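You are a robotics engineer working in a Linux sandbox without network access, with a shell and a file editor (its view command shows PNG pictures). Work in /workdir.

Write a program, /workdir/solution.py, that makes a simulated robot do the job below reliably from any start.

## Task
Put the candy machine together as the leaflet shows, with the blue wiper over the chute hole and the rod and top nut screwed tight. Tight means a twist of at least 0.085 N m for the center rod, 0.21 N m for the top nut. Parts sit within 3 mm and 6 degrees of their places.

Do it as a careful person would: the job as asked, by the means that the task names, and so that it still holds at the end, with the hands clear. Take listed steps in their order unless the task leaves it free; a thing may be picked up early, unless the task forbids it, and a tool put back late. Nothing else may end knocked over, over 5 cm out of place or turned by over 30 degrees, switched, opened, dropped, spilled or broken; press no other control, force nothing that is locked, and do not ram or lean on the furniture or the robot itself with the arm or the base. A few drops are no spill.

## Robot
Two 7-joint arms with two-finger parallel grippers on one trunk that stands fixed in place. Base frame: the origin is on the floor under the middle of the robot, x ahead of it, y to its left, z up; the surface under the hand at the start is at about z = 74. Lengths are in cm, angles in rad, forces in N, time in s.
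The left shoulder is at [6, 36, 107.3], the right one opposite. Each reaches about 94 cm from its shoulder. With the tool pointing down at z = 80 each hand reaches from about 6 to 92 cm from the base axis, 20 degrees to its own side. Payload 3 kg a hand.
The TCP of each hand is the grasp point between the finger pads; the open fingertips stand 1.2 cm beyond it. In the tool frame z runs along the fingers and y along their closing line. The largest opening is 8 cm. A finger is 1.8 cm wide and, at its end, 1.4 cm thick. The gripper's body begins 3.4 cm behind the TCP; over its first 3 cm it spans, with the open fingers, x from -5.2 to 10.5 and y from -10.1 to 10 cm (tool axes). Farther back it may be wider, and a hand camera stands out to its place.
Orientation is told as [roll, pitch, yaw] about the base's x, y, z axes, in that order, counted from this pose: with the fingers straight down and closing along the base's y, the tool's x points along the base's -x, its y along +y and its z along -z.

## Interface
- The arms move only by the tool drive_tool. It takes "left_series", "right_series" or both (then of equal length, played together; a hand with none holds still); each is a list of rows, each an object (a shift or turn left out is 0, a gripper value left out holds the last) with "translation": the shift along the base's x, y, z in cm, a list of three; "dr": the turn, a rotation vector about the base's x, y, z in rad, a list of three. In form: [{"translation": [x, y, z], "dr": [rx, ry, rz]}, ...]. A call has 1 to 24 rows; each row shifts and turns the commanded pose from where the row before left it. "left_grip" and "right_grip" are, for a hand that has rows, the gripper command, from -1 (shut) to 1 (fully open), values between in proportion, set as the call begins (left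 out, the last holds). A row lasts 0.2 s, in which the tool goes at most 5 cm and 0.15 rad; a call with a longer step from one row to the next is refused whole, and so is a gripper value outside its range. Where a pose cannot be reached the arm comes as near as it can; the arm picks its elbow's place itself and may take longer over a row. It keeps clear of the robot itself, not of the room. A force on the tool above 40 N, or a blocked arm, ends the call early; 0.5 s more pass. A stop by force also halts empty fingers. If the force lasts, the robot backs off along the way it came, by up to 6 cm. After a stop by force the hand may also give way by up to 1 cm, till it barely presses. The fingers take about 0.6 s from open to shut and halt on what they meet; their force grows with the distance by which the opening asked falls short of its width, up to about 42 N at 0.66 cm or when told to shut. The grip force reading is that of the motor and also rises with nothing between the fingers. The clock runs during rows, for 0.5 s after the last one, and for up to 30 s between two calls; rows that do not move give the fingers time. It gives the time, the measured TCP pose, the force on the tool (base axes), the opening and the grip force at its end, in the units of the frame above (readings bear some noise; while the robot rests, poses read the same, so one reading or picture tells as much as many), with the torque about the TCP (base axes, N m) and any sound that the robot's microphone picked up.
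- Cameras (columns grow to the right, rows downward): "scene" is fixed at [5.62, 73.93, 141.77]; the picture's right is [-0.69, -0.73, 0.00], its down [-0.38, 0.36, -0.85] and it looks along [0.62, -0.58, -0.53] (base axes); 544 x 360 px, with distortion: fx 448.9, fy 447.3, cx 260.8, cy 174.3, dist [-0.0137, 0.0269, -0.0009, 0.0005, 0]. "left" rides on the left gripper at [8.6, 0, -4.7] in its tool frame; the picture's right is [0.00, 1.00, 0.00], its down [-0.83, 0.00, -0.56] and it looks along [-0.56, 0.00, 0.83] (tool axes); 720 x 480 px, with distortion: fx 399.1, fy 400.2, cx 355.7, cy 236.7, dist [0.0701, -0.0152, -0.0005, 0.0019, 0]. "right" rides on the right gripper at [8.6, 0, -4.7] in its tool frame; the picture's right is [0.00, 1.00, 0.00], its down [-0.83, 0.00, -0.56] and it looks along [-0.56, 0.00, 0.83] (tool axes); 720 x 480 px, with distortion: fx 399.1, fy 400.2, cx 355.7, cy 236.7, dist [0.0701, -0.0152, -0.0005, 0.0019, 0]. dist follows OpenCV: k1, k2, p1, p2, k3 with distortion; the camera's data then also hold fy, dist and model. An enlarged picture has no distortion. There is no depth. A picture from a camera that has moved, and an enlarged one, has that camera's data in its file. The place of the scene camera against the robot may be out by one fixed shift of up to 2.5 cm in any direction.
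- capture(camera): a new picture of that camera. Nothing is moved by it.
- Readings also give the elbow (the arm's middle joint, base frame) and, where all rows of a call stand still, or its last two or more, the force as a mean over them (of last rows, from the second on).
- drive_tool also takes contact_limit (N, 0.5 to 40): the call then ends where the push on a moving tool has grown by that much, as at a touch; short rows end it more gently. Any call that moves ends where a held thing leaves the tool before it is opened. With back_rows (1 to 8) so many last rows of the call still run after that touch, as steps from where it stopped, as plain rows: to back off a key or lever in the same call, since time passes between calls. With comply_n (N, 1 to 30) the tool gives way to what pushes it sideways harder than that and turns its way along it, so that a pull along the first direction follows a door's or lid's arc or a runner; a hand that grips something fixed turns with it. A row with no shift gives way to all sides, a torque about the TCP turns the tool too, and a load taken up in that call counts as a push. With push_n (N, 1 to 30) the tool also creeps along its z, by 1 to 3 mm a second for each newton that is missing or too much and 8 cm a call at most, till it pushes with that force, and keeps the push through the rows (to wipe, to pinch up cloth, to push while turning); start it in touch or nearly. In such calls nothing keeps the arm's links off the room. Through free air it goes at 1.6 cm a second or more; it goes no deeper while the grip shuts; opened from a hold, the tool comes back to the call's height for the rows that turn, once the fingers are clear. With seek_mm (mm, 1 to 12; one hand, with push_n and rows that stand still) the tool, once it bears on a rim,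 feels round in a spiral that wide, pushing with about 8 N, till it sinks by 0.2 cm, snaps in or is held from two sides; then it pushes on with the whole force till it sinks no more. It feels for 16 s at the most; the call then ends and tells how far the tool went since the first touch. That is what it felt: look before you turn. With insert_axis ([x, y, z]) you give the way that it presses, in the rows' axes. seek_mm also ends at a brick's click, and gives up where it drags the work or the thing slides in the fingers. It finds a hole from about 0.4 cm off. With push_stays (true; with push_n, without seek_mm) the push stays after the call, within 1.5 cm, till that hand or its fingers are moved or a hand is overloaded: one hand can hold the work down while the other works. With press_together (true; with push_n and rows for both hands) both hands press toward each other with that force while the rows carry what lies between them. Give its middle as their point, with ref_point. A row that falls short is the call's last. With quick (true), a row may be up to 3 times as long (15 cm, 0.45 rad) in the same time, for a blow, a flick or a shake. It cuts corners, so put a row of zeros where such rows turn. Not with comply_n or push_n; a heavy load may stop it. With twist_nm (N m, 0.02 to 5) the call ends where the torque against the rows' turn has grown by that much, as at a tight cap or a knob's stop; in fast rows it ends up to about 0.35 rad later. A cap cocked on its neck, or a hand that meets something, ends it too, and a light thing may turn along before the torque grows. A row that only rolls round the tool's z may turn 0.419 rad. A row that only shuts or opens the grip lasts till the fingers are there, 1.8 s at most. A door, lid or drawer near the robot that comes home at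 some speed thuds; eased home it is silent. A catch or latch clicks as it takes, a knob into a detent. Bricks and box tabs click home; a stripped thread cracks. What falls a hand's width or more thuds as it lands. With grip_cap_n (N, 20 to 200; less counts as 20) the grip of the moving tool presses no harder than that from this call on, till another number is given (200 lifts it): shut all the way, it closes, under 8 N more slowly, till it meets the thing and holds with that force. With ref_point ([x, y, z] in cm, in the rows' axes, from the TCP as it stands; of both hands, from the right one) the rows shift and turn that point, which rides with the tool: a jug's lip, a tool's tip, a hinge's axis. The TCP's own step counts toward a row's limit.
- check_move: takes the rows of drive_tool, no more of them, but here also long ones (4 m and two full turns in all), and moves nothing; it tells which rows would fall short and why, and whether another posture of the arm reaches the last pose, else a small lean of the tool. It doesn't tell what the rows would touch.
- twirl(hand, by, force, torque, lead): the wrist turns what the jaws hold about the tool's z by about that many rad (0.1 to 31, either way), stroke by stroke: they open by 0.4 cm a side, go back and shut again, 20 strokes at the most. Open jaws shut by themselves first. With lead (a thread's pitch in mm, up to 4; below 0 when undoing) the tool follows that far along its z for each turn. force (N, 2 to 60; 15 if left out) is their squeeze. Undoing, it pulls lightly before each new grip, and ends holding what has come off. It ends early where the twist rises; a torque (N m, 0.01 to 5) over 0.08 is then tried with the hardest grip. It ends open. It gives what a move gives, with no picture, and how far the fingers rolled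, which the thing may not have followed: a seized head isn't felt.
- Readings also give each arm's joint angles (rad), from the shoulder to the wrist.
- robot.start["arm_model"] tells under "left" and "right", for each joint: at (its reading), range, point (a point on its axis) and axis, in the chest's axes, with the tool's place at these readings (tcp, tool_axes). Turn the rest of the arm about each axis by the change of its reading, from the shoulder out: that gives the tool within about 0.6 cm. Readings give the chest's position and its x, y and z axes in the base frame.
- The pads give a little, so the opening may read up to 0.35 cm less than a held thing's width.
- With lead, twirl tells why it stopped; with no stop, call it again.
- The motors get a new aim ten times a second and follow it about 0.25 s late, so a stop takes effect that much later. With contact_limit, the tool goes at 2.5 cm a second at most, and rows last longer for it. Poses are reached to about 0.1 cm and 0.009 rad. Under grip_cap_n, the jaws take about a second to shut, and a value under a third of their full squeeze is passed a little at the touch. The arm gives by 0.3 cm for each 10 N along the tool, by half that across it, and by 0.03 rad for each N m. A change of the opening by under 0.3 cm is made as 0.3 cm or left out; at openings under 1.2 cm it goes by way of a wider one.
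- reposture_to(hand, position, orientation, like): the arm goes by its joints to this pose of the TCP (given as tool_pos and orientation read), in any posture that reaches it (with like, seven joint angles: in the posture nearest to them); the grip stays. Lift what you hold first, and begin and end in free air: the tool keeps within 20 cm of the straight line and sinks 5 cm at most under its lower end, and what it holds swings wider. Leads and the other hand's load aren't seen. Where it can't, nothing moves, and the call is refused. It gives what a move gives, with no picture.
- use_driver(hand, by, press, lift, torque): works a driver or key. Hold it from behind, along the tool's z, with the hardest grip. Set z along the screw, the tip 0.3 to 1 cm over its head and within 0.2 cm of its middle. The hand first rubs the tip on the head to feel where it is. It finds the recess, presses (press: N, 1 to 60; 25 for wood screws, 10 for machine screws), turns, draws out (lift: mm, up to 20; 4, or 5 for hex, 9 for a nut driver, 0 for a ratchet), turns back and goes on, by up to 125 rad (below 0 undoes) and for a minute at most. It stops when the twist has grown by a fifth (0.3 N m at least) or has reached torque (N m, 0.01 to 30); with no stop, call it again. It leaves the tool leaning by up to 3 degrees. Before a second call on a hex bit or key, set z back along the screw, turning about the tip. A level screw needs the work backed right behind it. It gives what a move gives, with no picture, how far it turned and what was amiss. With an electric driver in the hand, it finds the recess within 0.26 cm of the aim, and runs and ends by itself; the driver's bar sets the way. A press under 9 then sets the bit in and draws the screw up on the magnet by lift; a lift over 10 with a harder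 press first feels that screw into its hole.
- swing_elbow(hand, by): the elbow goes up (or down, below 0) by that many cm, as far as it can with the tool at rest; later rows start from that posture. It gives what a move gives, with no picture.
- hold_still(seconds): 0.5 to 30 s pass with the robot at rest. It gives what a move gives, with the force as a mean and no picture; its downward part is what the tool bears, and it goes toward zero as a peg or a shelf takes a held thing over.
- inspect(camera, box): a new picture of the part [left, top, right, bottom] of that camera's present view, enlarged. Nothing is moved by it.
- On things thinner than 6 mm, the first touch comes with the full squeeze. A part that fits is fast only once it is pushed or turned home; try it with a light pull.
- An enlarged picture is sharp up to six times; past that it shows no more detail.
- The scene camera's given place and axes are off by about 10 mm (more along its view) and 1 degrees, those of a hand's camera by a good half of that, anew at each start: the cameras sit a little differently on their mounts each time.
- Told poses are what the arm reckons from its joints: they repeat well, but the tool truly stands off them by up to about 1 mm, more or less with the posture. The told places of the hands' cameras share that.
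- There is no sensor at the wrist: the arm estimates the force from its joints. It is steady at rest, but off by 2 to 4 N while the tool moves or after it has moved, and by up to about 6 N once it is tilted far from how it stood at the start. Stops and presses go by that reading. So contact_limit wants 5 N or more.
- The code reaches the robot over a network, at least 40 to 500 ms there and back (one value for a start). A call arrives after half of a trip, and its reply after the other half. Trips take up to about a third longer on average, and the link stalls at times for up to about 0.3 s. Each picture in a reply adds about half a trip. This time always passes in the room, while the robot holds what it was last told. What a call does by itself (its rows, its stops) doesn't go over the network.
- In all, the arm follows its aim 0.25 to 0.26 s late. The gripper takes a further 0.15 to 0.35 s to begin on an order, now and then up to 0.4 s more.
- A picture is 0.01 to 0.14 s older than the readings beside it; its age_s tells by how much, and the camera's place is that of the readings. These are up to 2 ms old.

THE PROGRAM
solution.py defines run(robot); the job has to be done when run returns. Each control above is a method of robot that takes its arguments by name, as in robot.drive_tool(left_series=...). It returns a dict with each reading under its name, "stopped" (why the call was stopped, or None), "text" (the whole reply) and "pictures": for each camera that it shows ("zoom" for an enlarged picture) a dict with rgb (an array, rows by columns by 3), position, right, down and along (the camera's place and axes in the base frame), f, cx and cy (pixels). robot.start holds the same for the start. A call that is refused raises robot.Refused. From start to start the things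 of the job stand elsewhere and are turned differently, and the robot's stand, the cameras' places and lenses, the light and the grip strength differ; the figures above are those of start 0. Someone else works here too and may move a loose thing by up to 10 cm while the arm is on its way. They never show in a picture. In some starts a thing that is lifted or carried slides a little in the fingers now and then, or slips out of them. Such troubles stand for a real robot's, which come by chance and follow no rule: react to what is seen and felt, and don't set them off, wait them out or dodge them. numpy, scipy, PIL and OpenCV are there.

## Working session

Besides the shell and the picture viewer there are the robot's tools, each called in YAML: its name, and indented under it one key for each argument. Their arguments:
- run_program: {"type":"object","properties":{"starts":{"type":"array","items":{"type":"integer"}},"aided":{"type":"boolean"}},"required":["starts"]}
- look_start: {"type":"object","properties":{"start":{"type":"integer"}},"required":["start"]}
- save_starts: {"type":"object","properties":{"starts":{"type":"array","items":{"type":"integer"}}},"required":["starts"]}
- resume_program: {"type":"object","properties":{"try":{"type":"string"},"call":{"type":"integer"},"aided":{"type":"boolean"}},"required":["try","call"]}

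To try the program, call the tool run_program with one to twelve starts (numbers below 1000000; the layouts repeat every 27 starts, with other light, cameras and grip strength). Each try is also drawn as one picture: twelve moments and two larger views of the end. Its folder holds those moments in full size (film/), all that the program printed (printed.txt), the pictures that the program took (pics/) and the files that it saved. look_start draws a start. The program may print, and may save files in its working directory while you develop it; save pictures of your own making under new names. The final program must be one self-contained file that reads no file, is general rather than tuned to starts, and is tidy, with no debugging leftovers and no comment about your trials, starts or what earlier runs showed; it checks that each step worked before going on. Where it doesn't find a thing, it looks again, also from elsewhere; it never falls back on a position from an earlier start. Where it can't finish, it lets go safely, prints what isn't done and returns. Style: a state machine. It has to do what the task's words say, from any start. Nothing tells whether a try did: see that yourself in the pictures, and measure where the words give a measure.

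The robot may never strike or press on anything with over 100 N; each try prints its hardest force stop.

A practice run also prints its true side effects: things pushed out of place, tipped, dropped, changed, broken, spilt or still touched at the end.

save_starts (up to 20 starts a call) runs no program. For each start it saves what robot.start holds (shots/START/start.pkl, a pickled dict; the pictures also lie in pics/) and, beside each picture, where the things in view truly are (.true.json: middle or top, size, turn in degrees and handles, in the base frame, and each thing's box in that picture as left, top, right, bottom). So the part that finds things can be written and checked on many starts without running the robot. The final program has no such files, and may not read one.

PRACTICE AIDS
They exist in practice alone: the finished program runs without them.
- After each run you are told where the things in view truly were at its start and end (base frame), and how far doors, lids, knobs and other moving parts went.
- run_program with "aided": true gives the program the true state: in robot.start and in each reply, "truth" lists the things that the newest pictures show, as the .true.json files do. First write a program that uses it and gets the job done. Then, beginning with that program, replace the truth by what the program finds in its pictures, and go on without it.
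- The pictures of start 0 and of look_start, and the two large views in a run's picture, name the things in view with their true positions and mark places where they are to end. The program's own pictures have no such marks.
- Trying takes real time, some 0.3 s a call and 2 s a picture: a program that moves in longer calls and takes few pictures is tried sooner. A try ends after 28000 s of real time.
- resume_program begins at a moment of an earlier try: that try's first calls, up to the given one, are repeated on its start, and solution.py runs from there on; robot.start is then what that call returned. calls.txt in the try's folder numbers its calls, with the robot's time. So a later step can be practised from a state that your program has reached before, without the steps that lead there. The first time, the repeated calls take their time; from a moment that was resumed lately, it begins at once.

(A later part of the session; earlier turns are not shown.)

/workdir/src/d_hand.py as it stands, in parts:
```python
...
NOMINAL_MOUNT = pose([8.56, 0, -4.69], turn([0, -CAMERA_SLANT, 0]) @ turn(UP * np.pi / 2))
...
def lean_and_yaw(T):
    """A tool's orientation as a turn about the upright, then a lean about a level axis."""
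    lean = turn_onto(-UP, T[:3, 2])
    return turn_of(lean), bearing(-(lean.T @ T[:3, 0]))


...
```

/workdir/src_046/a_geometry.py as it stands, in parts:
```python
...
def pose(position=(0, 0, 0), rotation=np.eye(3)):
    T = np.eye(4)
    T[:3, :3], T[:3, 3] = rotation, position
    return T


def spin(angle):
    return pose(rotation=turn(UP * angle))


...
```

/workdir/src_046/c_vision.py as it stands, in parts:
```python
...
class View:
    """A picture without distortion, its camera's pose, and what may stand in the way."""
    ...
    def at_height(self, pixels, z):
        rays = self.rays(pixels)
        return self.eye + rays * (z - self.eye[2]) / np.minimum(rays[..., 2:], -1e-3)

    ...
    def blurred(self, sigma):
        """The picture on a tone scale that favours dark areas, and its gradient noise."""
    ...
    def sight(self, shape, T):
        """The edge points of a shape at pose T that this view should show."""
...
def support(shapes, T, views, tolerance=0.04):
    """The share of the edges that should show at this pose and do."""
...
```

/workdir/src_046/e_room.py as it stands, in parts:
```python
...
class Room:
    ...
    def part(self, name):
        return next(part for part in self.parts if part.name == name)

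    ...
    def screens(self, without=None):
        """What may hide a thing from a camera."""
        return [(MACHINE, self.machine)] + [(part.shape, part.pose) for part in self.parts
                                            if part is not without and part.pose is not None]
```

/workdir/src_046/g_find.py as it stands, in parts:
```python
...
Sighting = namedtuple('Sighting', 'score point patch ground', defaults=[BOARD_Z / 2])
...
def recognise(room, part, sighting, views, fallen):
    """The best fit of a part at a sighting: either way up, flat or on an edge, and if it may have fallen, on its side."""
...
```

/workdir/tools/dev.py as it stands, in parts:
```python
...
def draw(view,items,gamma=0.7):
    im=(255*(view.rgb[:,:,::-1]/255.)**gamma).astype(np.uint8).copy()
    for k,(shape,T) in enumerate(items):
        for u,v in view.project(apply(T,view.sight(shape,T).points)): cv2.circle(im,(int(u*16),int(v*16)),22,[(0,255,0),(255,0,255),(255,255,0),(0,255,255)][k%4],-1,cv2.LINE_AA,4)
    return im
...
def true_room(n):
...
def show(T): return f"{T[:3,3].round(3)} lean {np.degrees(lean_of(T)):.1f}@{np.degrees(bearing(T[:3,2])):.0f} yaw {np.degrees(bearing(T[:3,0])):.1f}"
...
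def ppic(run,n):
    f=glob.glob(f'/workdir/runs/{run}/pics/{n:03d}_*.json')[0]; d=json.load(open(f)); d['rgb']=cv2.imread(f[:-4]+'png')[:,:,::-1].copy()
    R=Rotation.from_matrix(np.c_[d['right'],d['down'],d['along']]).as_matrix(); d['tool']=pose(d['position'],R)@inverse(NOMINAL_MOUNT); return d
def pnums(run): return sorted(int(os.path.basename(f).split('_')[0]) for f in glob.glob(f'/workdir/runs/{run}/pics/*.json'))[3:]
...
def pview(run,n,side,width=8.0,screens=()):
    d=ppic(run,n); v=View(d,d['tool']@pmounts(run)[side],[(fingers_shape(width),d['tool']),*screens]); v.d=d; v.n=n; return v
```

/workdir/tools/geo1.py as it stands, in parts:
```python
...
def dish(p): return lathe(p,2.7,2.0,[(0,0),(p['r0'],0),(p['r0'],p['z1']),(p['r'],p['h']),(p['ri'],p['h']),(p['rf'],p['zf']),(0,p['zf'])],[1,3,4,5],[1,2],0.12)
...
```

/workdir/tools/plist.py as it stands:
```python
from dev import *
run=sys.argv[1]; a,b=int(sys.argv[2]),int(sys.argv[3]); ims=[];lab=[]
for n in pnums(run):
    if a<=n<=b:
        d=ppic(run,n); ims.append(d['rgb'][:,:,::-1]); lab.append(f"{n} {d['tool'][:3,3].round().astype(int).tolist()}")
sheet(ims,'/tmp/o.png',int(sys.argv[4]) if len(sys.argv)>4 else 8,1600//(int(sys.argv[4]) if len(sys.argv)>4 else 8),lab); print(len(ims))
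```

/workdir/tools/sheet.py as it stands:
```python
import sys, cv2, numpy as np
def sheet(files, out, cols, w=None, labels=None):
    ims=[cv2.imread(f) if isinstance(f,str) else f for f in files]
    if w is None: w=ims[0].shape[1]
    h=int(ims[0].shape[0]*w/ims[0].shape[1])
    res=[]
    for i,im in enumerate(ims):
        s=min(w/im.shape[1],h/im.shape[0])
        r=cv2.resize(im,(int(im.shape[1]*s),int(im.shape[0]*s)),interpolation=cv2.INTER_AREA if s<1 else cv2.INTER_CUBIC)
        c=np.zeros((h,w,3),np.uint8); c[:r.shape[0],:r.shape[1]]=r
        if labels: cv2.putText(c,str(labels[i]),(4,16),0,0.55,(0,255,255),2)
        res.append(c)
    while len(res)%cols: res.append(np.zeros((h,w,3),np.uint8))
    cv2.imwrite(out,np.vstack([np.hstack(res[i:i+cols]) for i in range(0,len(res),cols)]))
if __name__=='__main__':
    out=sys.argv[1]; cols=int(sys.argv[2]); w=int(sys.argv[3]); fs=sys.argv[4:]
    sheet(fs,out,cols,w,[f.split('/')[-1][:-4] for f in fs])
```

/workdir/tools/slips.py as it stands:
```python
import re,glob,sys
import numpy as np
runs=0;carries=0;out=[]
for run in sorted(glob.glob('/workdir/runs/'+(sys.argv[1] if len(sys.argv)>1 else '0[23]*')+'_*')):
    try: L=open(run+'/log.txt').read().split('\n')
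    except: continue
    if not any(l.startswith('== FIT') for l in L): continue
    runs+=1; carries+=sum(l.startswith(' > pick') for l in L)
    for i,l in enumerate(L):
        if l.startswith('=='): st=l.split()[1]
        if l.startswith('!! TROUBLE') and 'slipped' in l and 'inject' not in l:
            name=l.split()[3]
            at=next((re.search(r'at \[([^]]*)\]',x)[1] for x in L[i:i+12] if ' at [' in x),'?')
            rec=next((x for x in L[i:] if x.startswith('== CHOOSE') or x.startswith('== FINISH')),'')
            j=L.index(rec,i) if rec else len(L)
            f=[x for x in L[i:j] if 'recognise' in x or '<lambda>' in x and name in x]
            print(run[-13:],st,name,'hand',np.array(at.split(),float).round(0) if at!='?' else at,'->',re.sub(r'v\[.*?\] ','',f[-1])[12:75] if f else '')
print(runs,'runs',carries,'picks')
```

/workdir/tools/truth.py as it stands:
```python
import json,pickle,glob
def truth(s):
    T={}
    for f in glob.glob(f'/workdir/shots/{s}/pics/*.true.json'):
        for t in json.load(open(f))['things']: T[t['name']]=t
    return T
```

View /tmp/o.png

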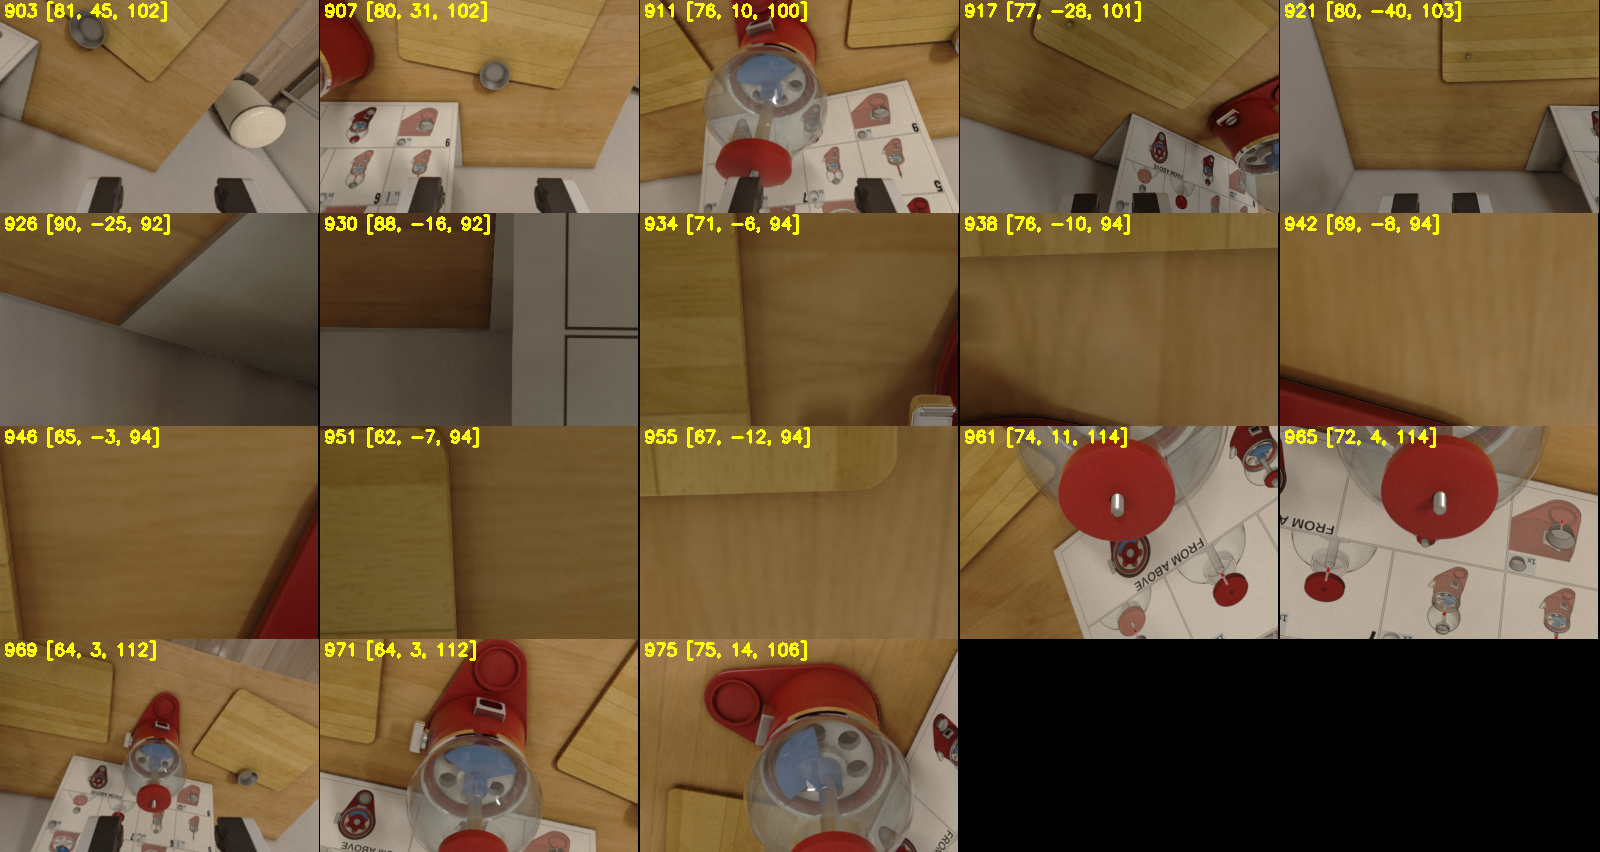

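```bash
cd /workdir && tools/py tools/plist.py 046_start1006 640 800 5; cat > /tmp/a.py <<'E'
from dev import *
run='046_start1006'
for n in pnums(run):
    if 640<=n<=800:
        d=ppic(run,n); T=d['tool']; l,y=lean_and_yaw(T); v=View(d,T@NOMINAL_MOUNT); print(n,T[:3,3],np.degrees(l).round(),np.degrees(y).round(), v.at_height(v.size/2,75.5))
E
tools/py /tmp/a.py; awk '$1>640 && $1<705' runs/046_start1006/calls.txt | tr '\n' ';'
```

```text
30
640 [ 78.104   5.652 101.931] [-4. -9.  0.] 151.0 [69.436  8.974 75.5  ]
648 [ 69.897 -15.518  82.582] [-20.   4.   0.] 78.0 [ 69.983 -16.727  75.5  ]
664 [ 68.238  14.719 111.927] [3. 3. 0.] -45.0 [80.128  3.391 75.5  ]
666 [ 68.238  14.719 111.917] [3. 3. 0.] -45.0 [79.388  3.545 75.5  ]
672 [ 67.644  -4.407 104.845] [ 4. -4.  0.] 45.0 [80.944  8.8   75.5  ]
676 [ 64.795 -19.843 104.752] [-7. 12.  0.] 30.0 [ 70.025 -16.337  75.5  ]
680 [ 75.567 -18.069 104.753] [ -3. -14.   0.] 165.0 [ 69.377 -16.712  75.5  ]
684 [ 74.126 -17.561  93.79 ] [-1. -4.  0.] 165.0 [ 68.96  -16.171  75.5  ]
689 [ 68.654 -20.981  93.789] [-4.  1.  0.] 75.0 [ 70.097 -15.728  75.5  ]
695 [ 70.205 -14.638  82.56 ] [-20.   5.   0.] 74.0 [ 70.136 -15.799  75.5  ]
704 [ 69.917 -15.677  82.161] [-20.   5.   0.] 74.0 [ 70.771 -13.484  75.5  ]
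714 [ 68.359  14.85  111.826] [3. 3. 0.] -45.0 [80.17   3.697 75.5  ]
716 [ 68.359  14.85  111.826] [3. 3. 0.] -45.0 [79.513  3.612 75.5  ]
722 [ 67.654  -4.415 104.831] [ 4. -4.  0.] 45.0 [81.043  8.584 75.5  ]
727 [ 69.257 -12.282 104.853] [-10.  10.   0.] 45.0 [73.375 -7.513 75.5  ]
733 [ 68.27    1.865 102.357] [4. 2. 0.] -60.0 [74.087 -7.17  75.5  ]
737 [67.703 22.284 92.907] [3. 3. 0.] -45.0 [71.102 18.85  75.5  ]
741 [74.001 21.469 92.878] [ 3. -3.  0.] -135.0 [70.471 18.079 75.5  ]
747 [ 55.664 -49.08   92.72 ] [-5. -3.  0.] -60.0 [ 59.904 -56.613  75.5  ]
756 [ 68.354  14.896 111.855] [3. 3. 0.] -45.0 [80.305  3.782 75.5  ]
758 [ 68.353  14.896 111.845] [3. 3. 0.] -45.0 [79.455  3.715 75.5  ]
764 [ 67.705  -4.316 104.8  ] [ 4. -3.  0.] 46.0 [80.899  8.948 75.5  ]
768 [ 69.214 -12.285 104.77 ] [-10.  11.   0.] 46.0 [72.537 -7.447 75.5  ]
774 [ 68.266   1.836 102.235] [4. 2. 0.] -60.0 [73.902 -7.212 75.5  ]
778 [67.68  22.225 92.863] [3. 3. 0.] -45.0 [71.102 18.807 75.5  ]
782 [74.038 21.452 92.878] [ 3. -3.  0.] -135.0 [70.556 18.086 75.5  ]
787 [69.011 22.375 92.871] [ 3. -3.  0.] -135.0 [65.516 19.029 75.5  ]
791 [62.631 23.209 92.889] [3. 3. 0.] -45.0 [66.064 19.793 75.5  ]
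795 [63.506 29.614 92.907] [2. 4. 0.] -30.0 [67.716 27.242 75.5  ]
799 [69.855 30.442 92.863] [ 4. -2.  0.] -120.0 [67.419 26.337 75.5  ]
641 1065.1 s drive_tool;642 1066.4 s drive_tool;643 1068.1 s drive_tool;644 1069.6 s drive_tool;645 1070.9 s hold_still;646 1071.1 s inspect;647 1071.8 s check_move;648 1075.0 s drive_tool;649 1076.2 s drive_tool;650 1079.3 s drive_tool;651 1079.5 s check_move;652 1083.4 s drive_tool;653 1083.6 s check_move;654 1085.9 s drive_tool;655 1087.1 s hold_still;656 1087.3 s capture;657 1088.8 s hold_still;658 1089.1 s inspect;659 1090.8 s check_move;660 1093.1 s drive_tool;661 1093.3 s check_move;662 1096.0 s drive_tool;663 1097.3 s hold_still;664 1097.5 s inspect;665 1098.5 s check_move;666 1100.2 s drive_tool;667 1101.5 s hold_still;668 1101.7 s capture;669 1102.1 s check_move;670 1105.2 s drive_tool;671 1105.4 s check_move;672 1108.2 s drive_tool;673 1109.5 s hold_still;674 1109.7 s capture;675 1110.3 s check_move;676 1112.6 s drive_tool;677 1113.8 s hold_still;678 1114.0 s inspect;679 1114.4 s check_move;680 1118.0 s drive_tool;681 1119.2 s hold_still;682 1119.3 s inspect;683 1149.7 s check_move;684 1153.6 s drive_tool;685 1153.8 s check_move;686 1157.1 s drive_tool;687 1158.4 s hold_still;688 1158.5 s inspect;689 1158.9 s check_move;690 1160.8 s drive_tool;691 1161.0 s check_move;692 1164.5 s drive_tool;693 1164.8 s check_move;694 1166.9 s drive_tool;695 1168.1 s hold_still;696 1168.3 s capture;697 1169.7 s hold_still;698 1169.9 s inspect;699 1171.6 s check_move;700 1173.9 s drive_tool;701 1174.2 s check_move;702 1177.0 s drive_tool;703 1178.2 s hold_still;704 1178.4 s inspect;
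```

View /tmp/o.png

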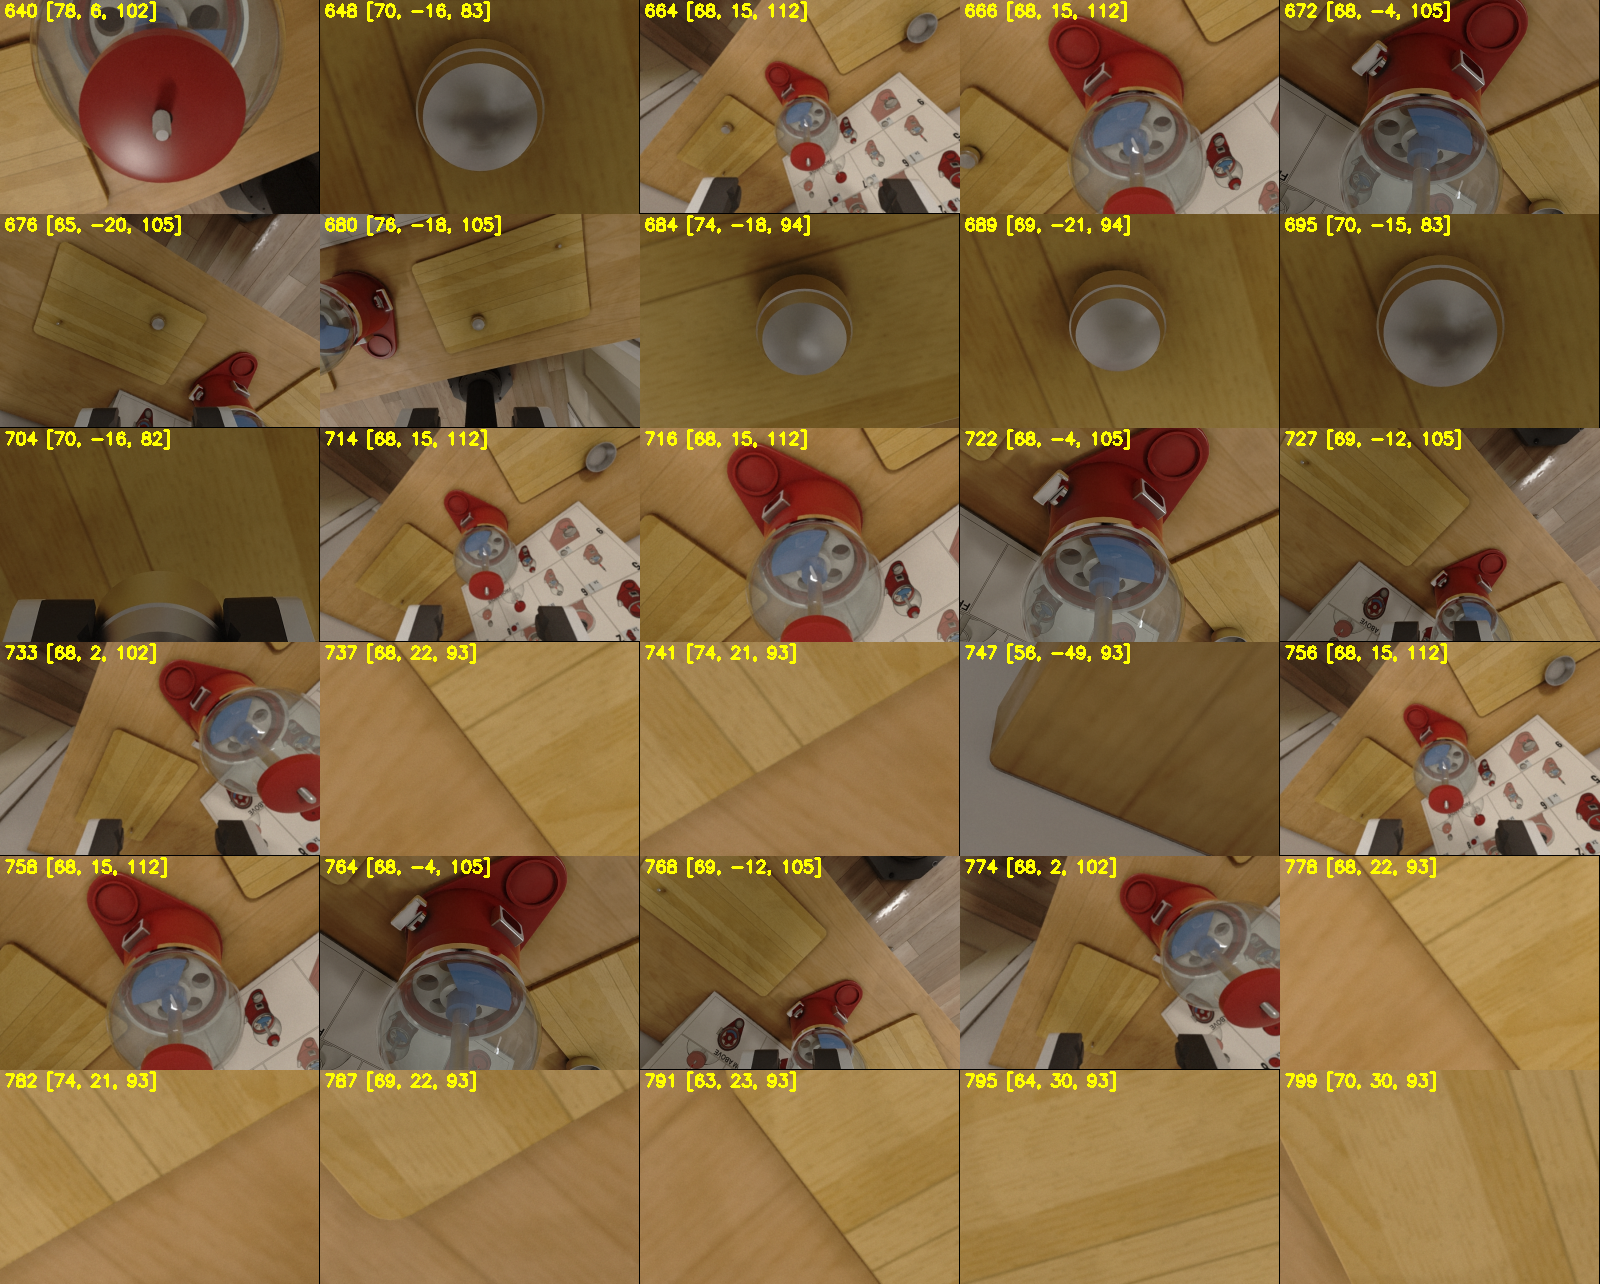

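```bash
cd /workdir && ls runs/046_start1001/pics | grep png | sed 's/.png//g; s/_zoom//g' | sort -n | tr '\n' ' ' | cut -c400-; python tools/slips.py | tail -50
```

```text
_right 507_right 511 515 521 530 537 549 561_left 563 567 573_right 580_left 584 590 597 606 612 614 616 620 622 624 634 636 638 644 653 659 661 663 674 676 679 684 693 701 703 705 714 716 719 725 820 822 824 830 840 848_left 850 856 862_left 866_left 870 874 879 883 887 891 896 900 906_right 910_right 916_left 920_left 924 928 933 939 943 949 954 958 962_left 968_right 972 976 982_left 986_left 990_left 997_right 1001_right 1007 1013 1017 1023 1028 1032 1037 1041 1047_right 1049 1056 1060_left 1064_left 1068 1072 1078_right 1080 1086 1090_left 1094_left 1098 1104 1109 1113 1119_right 1121 1127 1131_left 1135_left 1139 1143 1147 1152 1158_right 1162_right 1168_left 1172_left 1176 1180 1184 1190 1195 1201 1205 1209 1213_left 1219_right 1223 1227 1234_left 1238_left 1242_left 1248_right 1252_right 1258 1264 1270 1274 1280 1286 1291 1297 1302 1310_left 1312 1318 1322_right 1328_left 1332 1336 1340 1344 1350 1354_left 1356 1362 1366 1372 1376_left 1382_right 1388 1392 1396_left 1400_left 1404 1408 1412 1416 1421 1425 1429 1433 1437_left 1439 1445 1449 1455 1459_left 1465_right 1471 1475 1480_left 1484_left 1488 1492 1496 1500 1504 1508 1512 1516 1521_left 1523 1529 1533 1539 1543_left 1549_right 1555 1559 1563_left 1567_left 1571 1575 1579 1583 1588 1594 1600 1604 1610_right 1614_right 1620_left 1624_left 1628 1632 1636 1640 1645 1652 1656 1662 1666_left 1672_right 1678 1682 1686_left 1690_left 1694_left 1700_right 1704_right 1710 1716 1723 1727 1733 1739 1743 1749 1753 1759 
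s/022_start27 PICK gear hand [ 59. -19.  79.] -> gear s=0.89 [ 57.584 -18.535  74.618] lean 15.1@-178 yaw -18.6 
s/022_start27 SET_DOWN nut hand [57.  5. 90.] -> 
s/022_start35 FIT gear hand [ 55. -20. 106.] -> 
s/022_start43 FIT wiper hand [ 71. -19.  91.] -> wiper s=0.90 [ 65.31  -25.74   75.017] lean 13.2@179 yaw 163.0 
s/025_start26 FIT wheel hand [ 75. -10.  90.] -> wheel s=0.94 [ 75.209 -10.575  74.859] lean 0.0@34 yaw -9.9  (1
s/025_start26 FIT globe hand [ 73.  33. 109.] -> globe s=0.99 [75.787 36.834 74.942] lean 0.1@-83 yaw 2.1  (2.6s
/031_start105 FIT gear hand [76. -4. 91.] -> nut s=0.96 [ 62.429 -19.351  74.787] lean 2.7@-67 yaw -4.6  (34
/031_start105 SET_DOWN wiper hand [ 73. -17.  92.] -> wiper s=0.91 [ 80.735 -18.655  74.114] lean 11.4@-44 yaw 86.0  
/031_start106 FIT globe hand [74. 45. 99.] -> globe s=1.07 [73.989 45.247 74.813] lean 0.1@34 yaw -0.3  (5.3s
/031_start106 PICK globe hand [75. 45. 92.] -> globe s=1.05 [73.774 43.774 74.84 ] lean 0.1@-96 yaw 0.5  (5.5s
031_start5006 PICK wheel hand [ 61. -13.  79.] -> wheel s=0.95 [ 60.767 -13.098  74.963] lean 0.2@65 yaw 19.0  (4
s/031_start86 FIT wiper hand [72. -1. 93.] -> wiper s=0.91 [65.229 -3.187 74.203] lean 12.5@84 yaw -141.2  (5
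s/031_start86 FIT dish hand [64.  5. 78.] -> dish s=0.94 [60.617  2.809 74.517] lean 16.8@-142 yaw 7.8  (1.7
s/031_start99 FIT wiper hand [76. -2. 92.] -> wiper s=0.90 [77.378 -5.79  74.867] lean 1.6@-3 yaw 153.6  (6.1
/032_start202 PICK gear hand [72. -0. 83.] -> gear s=0.85 [73.635 -0.124 74.797] lean 0.6@64 yaw 29.2  (2.3s)
/032_start210 PASS_OVER gear hand [ 59.  18. 106.] -> lid s=0.96 [78.177 34.646 74.882] lean 0.0@-34 yaw -4.2  (1.3s)
/032_start210 PICK wiper hand [ 82. -18.  82.] -> wiper s=0.91 [ 81.883 -19.002  74.376] lean 16.0@-6 yaw 135.8  
/034_start301 SET_DOWN gear hand [ 77. -14.  93.] -> gear s=0.89 [ 70.535 -12.336  77.439] lean 124.1@-140 yaw -94.3
/034_start301 BRING_OUT gear hand [ 71. -12.  83.] -> gear s=0.85 [68.427 -8.839 77.335] lean 124.0@-72 yaw 17.8  (10
/034_start323 PICK nut hand [ 79. -22.  78.] -> nut s=0.97 [ 78.848 -22.338  74.956] lean 0.1@53 yaw -0.8  (4.6
/039_start210 BRING_OUT wiper hand [ 88. -18.  81.] -> wiper s=0.88 [ 87.618 -17.365  76.035] lean 154.7@-156 yaw 25.0
51 runs 417 picks
```

View /workdir/runs/046_start1001/film.png

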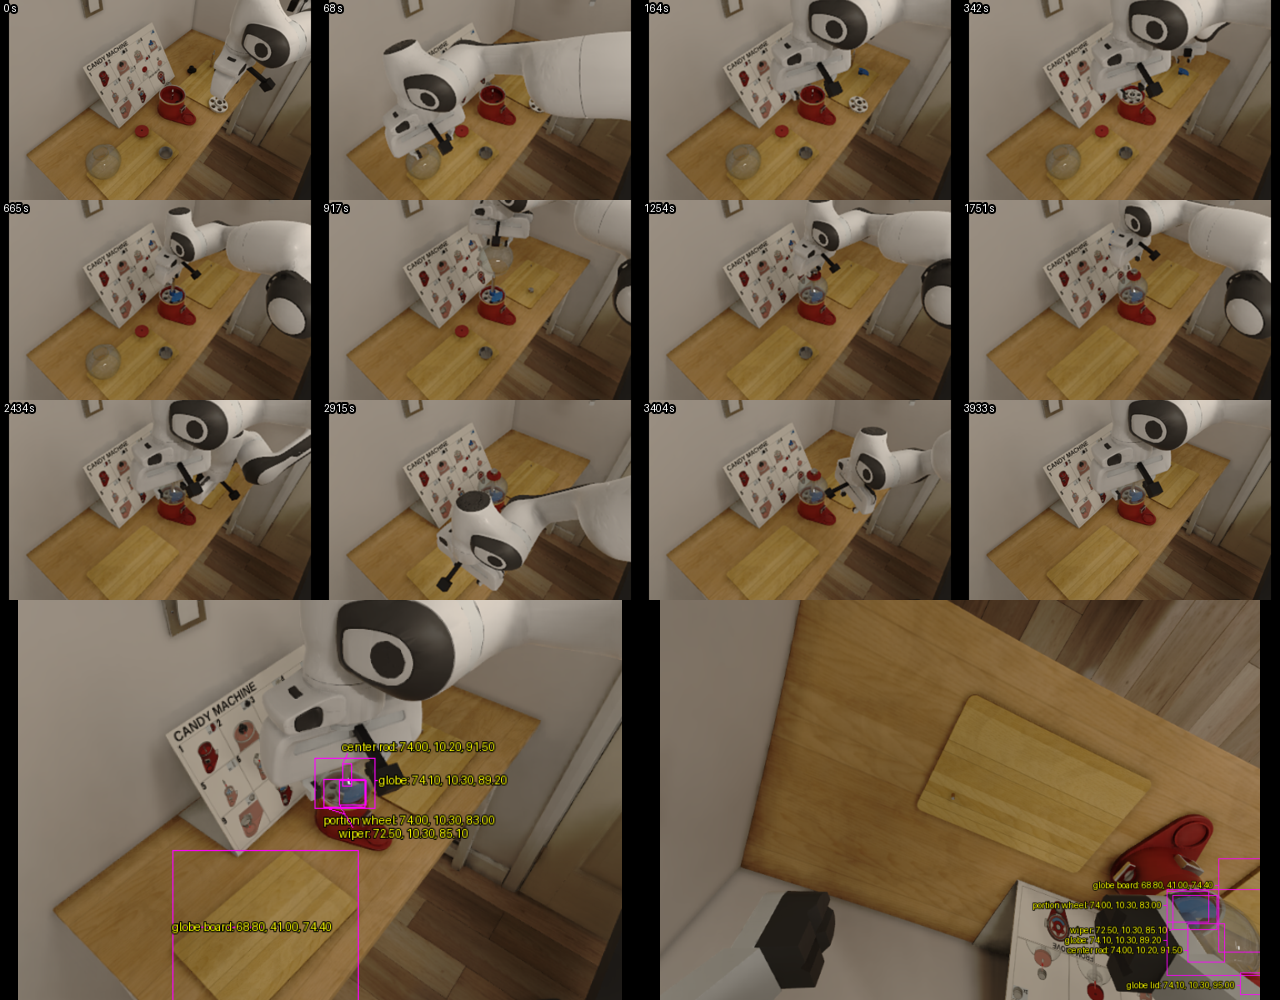

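```bash
cd /workdir && cat > /tmp/a.py <<'E'
from dev import *
run='046_start1001'; ims=[];lab=[]
for n in pnums(run):
    if 455<=n<=606 or 830<=n<=866 or n in (1037,1041,1068,1072,1109,1113,1297,1302,1340,1344,1350,1433):
        d=ppic(run,n); ims.append(d['rgb'][:,:,::-1]); lab.append(f"{n} {d['tool'][:3,3].round().astype(int).tolist()}")
sheet(ims,'/tmp/o.png',7,228,lab)
E
tools/py /tmp/a.py
```

```text
(no output)
```

View /tmp/o.png

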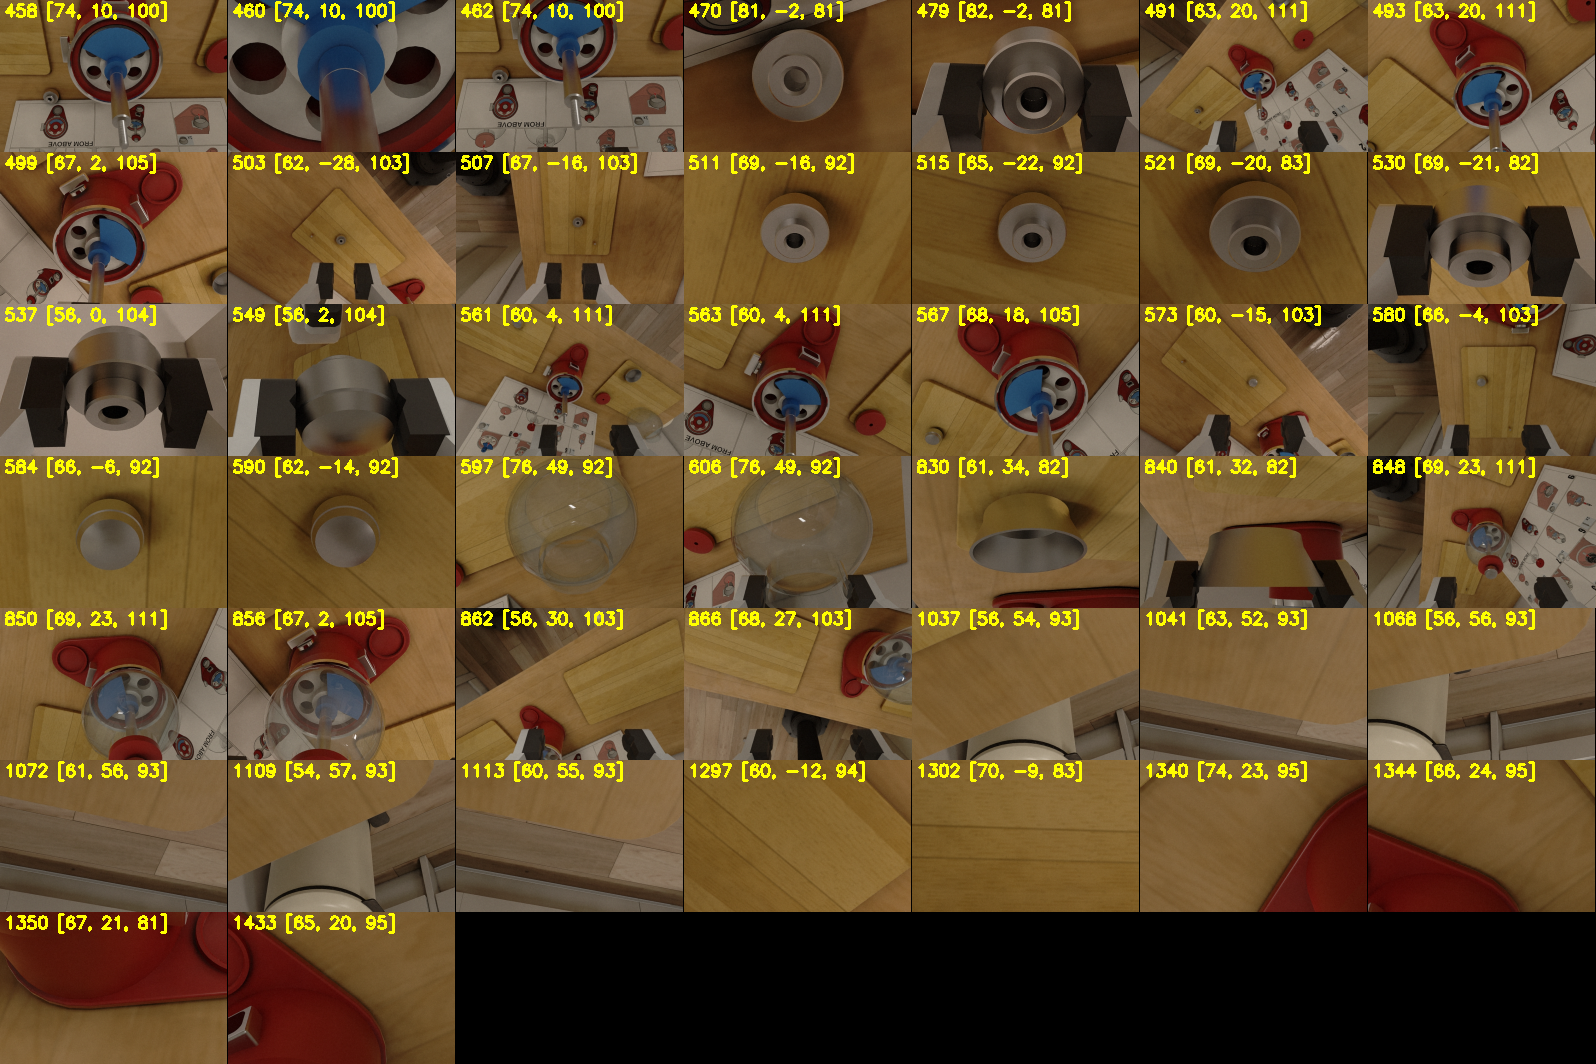

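```bash
cd /workdir && cat > /tmp/a.py <<'E'
from dev import *
run='046_start1001'; room=true_room(2); print(show(room.machine)); dish=room.part('dish')
room.machine=room.frame=pose([74,10.3,74])@spin(np.pi)
for p in room.parts[:-1]: p.pose=room.machine@p.seat
ims=[];lab=[]
for ns,side in (((1037,1041),'left'),((1068,1072),'left'),((1109,1113),'left'),((1291,1297),'right'),((1340,1344),'left'),((1429,1433),'left')):
    V=[pview(run,k,side,8,room.screens(dish)) for k in ns]
    p=V[0].at_height(V[0].size/2,75.95); p[2]=76.4
    f=recognise(room,dish,Sighting(0,p,dish.patch),V,True); print(show(f.pose),round(f.support,2),[(round(support(dish.shape,f.pose,[v]),2),len(v.sight(dish.shape,f.pose).points)) for v in V], V[0].blurred(0.8)[1])
    ims+=[draw(v,[(dish.shape,f.pose)]) for v in V]
sheet(ims,'/tmp/o.png',4,400)
E
tools/py /tmp/a.py; cat tools/bench_rec2.py
```

```text
[74.  10.2 74. ] lean 0.0@0 yaw -180.0
cal left 0.8673541464614153 [ 8.366 -1.232 -4.43 ]
cal right 0.8658692180009194 [ 7.858 -0.258 -4.899]
[60.061 64.998 76.958] lean 132.2@-90 yaw -2.7 0.6 [(0.16, 114), (0.72, 115)] 0.011147459
[58.664 65.077 77.962] lean 128.0@-88 yaw 1.5 0.68 [(0.46, 162), (0.59, 166)] 0.011238948
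[58.072 65.133 77.218] lean 128.0@-90 yaw 0.6 0.58 [(0.29, 114), (0.74, 166)] 0.011864258
[64.251 -7.33  77.701] lean 63.4@0 yaw -4.7 0.43 [(0.58, 167), (0.18, 105)] 0.013940519
[71.355 15.157 78.224] lean 112.4@108 yaw 15.3 0.62 [(0.63, 125), (0.57, 236)] 0.013323307
[70.792 14.256 76.542] lean 111.7@108 yaw 33.3 0.62 [(0.68, 115), (0.53, 133)] 0.014630798
from bench_lean import *
def one(c):
    room,part,S,views,tilt=setup(c); t=time.process_time(); f=recognise(room,part,S,views,40<tilt<150)
    return part.name,tilt,round(np.degrees(lean_of(f.pose))),round(float(f.support),2),round(time.process_time()-t)
if __name__=='__main__':
    with mp.Pool(2) as P: R=P.map(one,cases(),1)
    print('bad',[r for r in R if abs(r[1]-r[2])>6 or r[3]<0.75]); print(np.mean([r[4] for r in R]))
```

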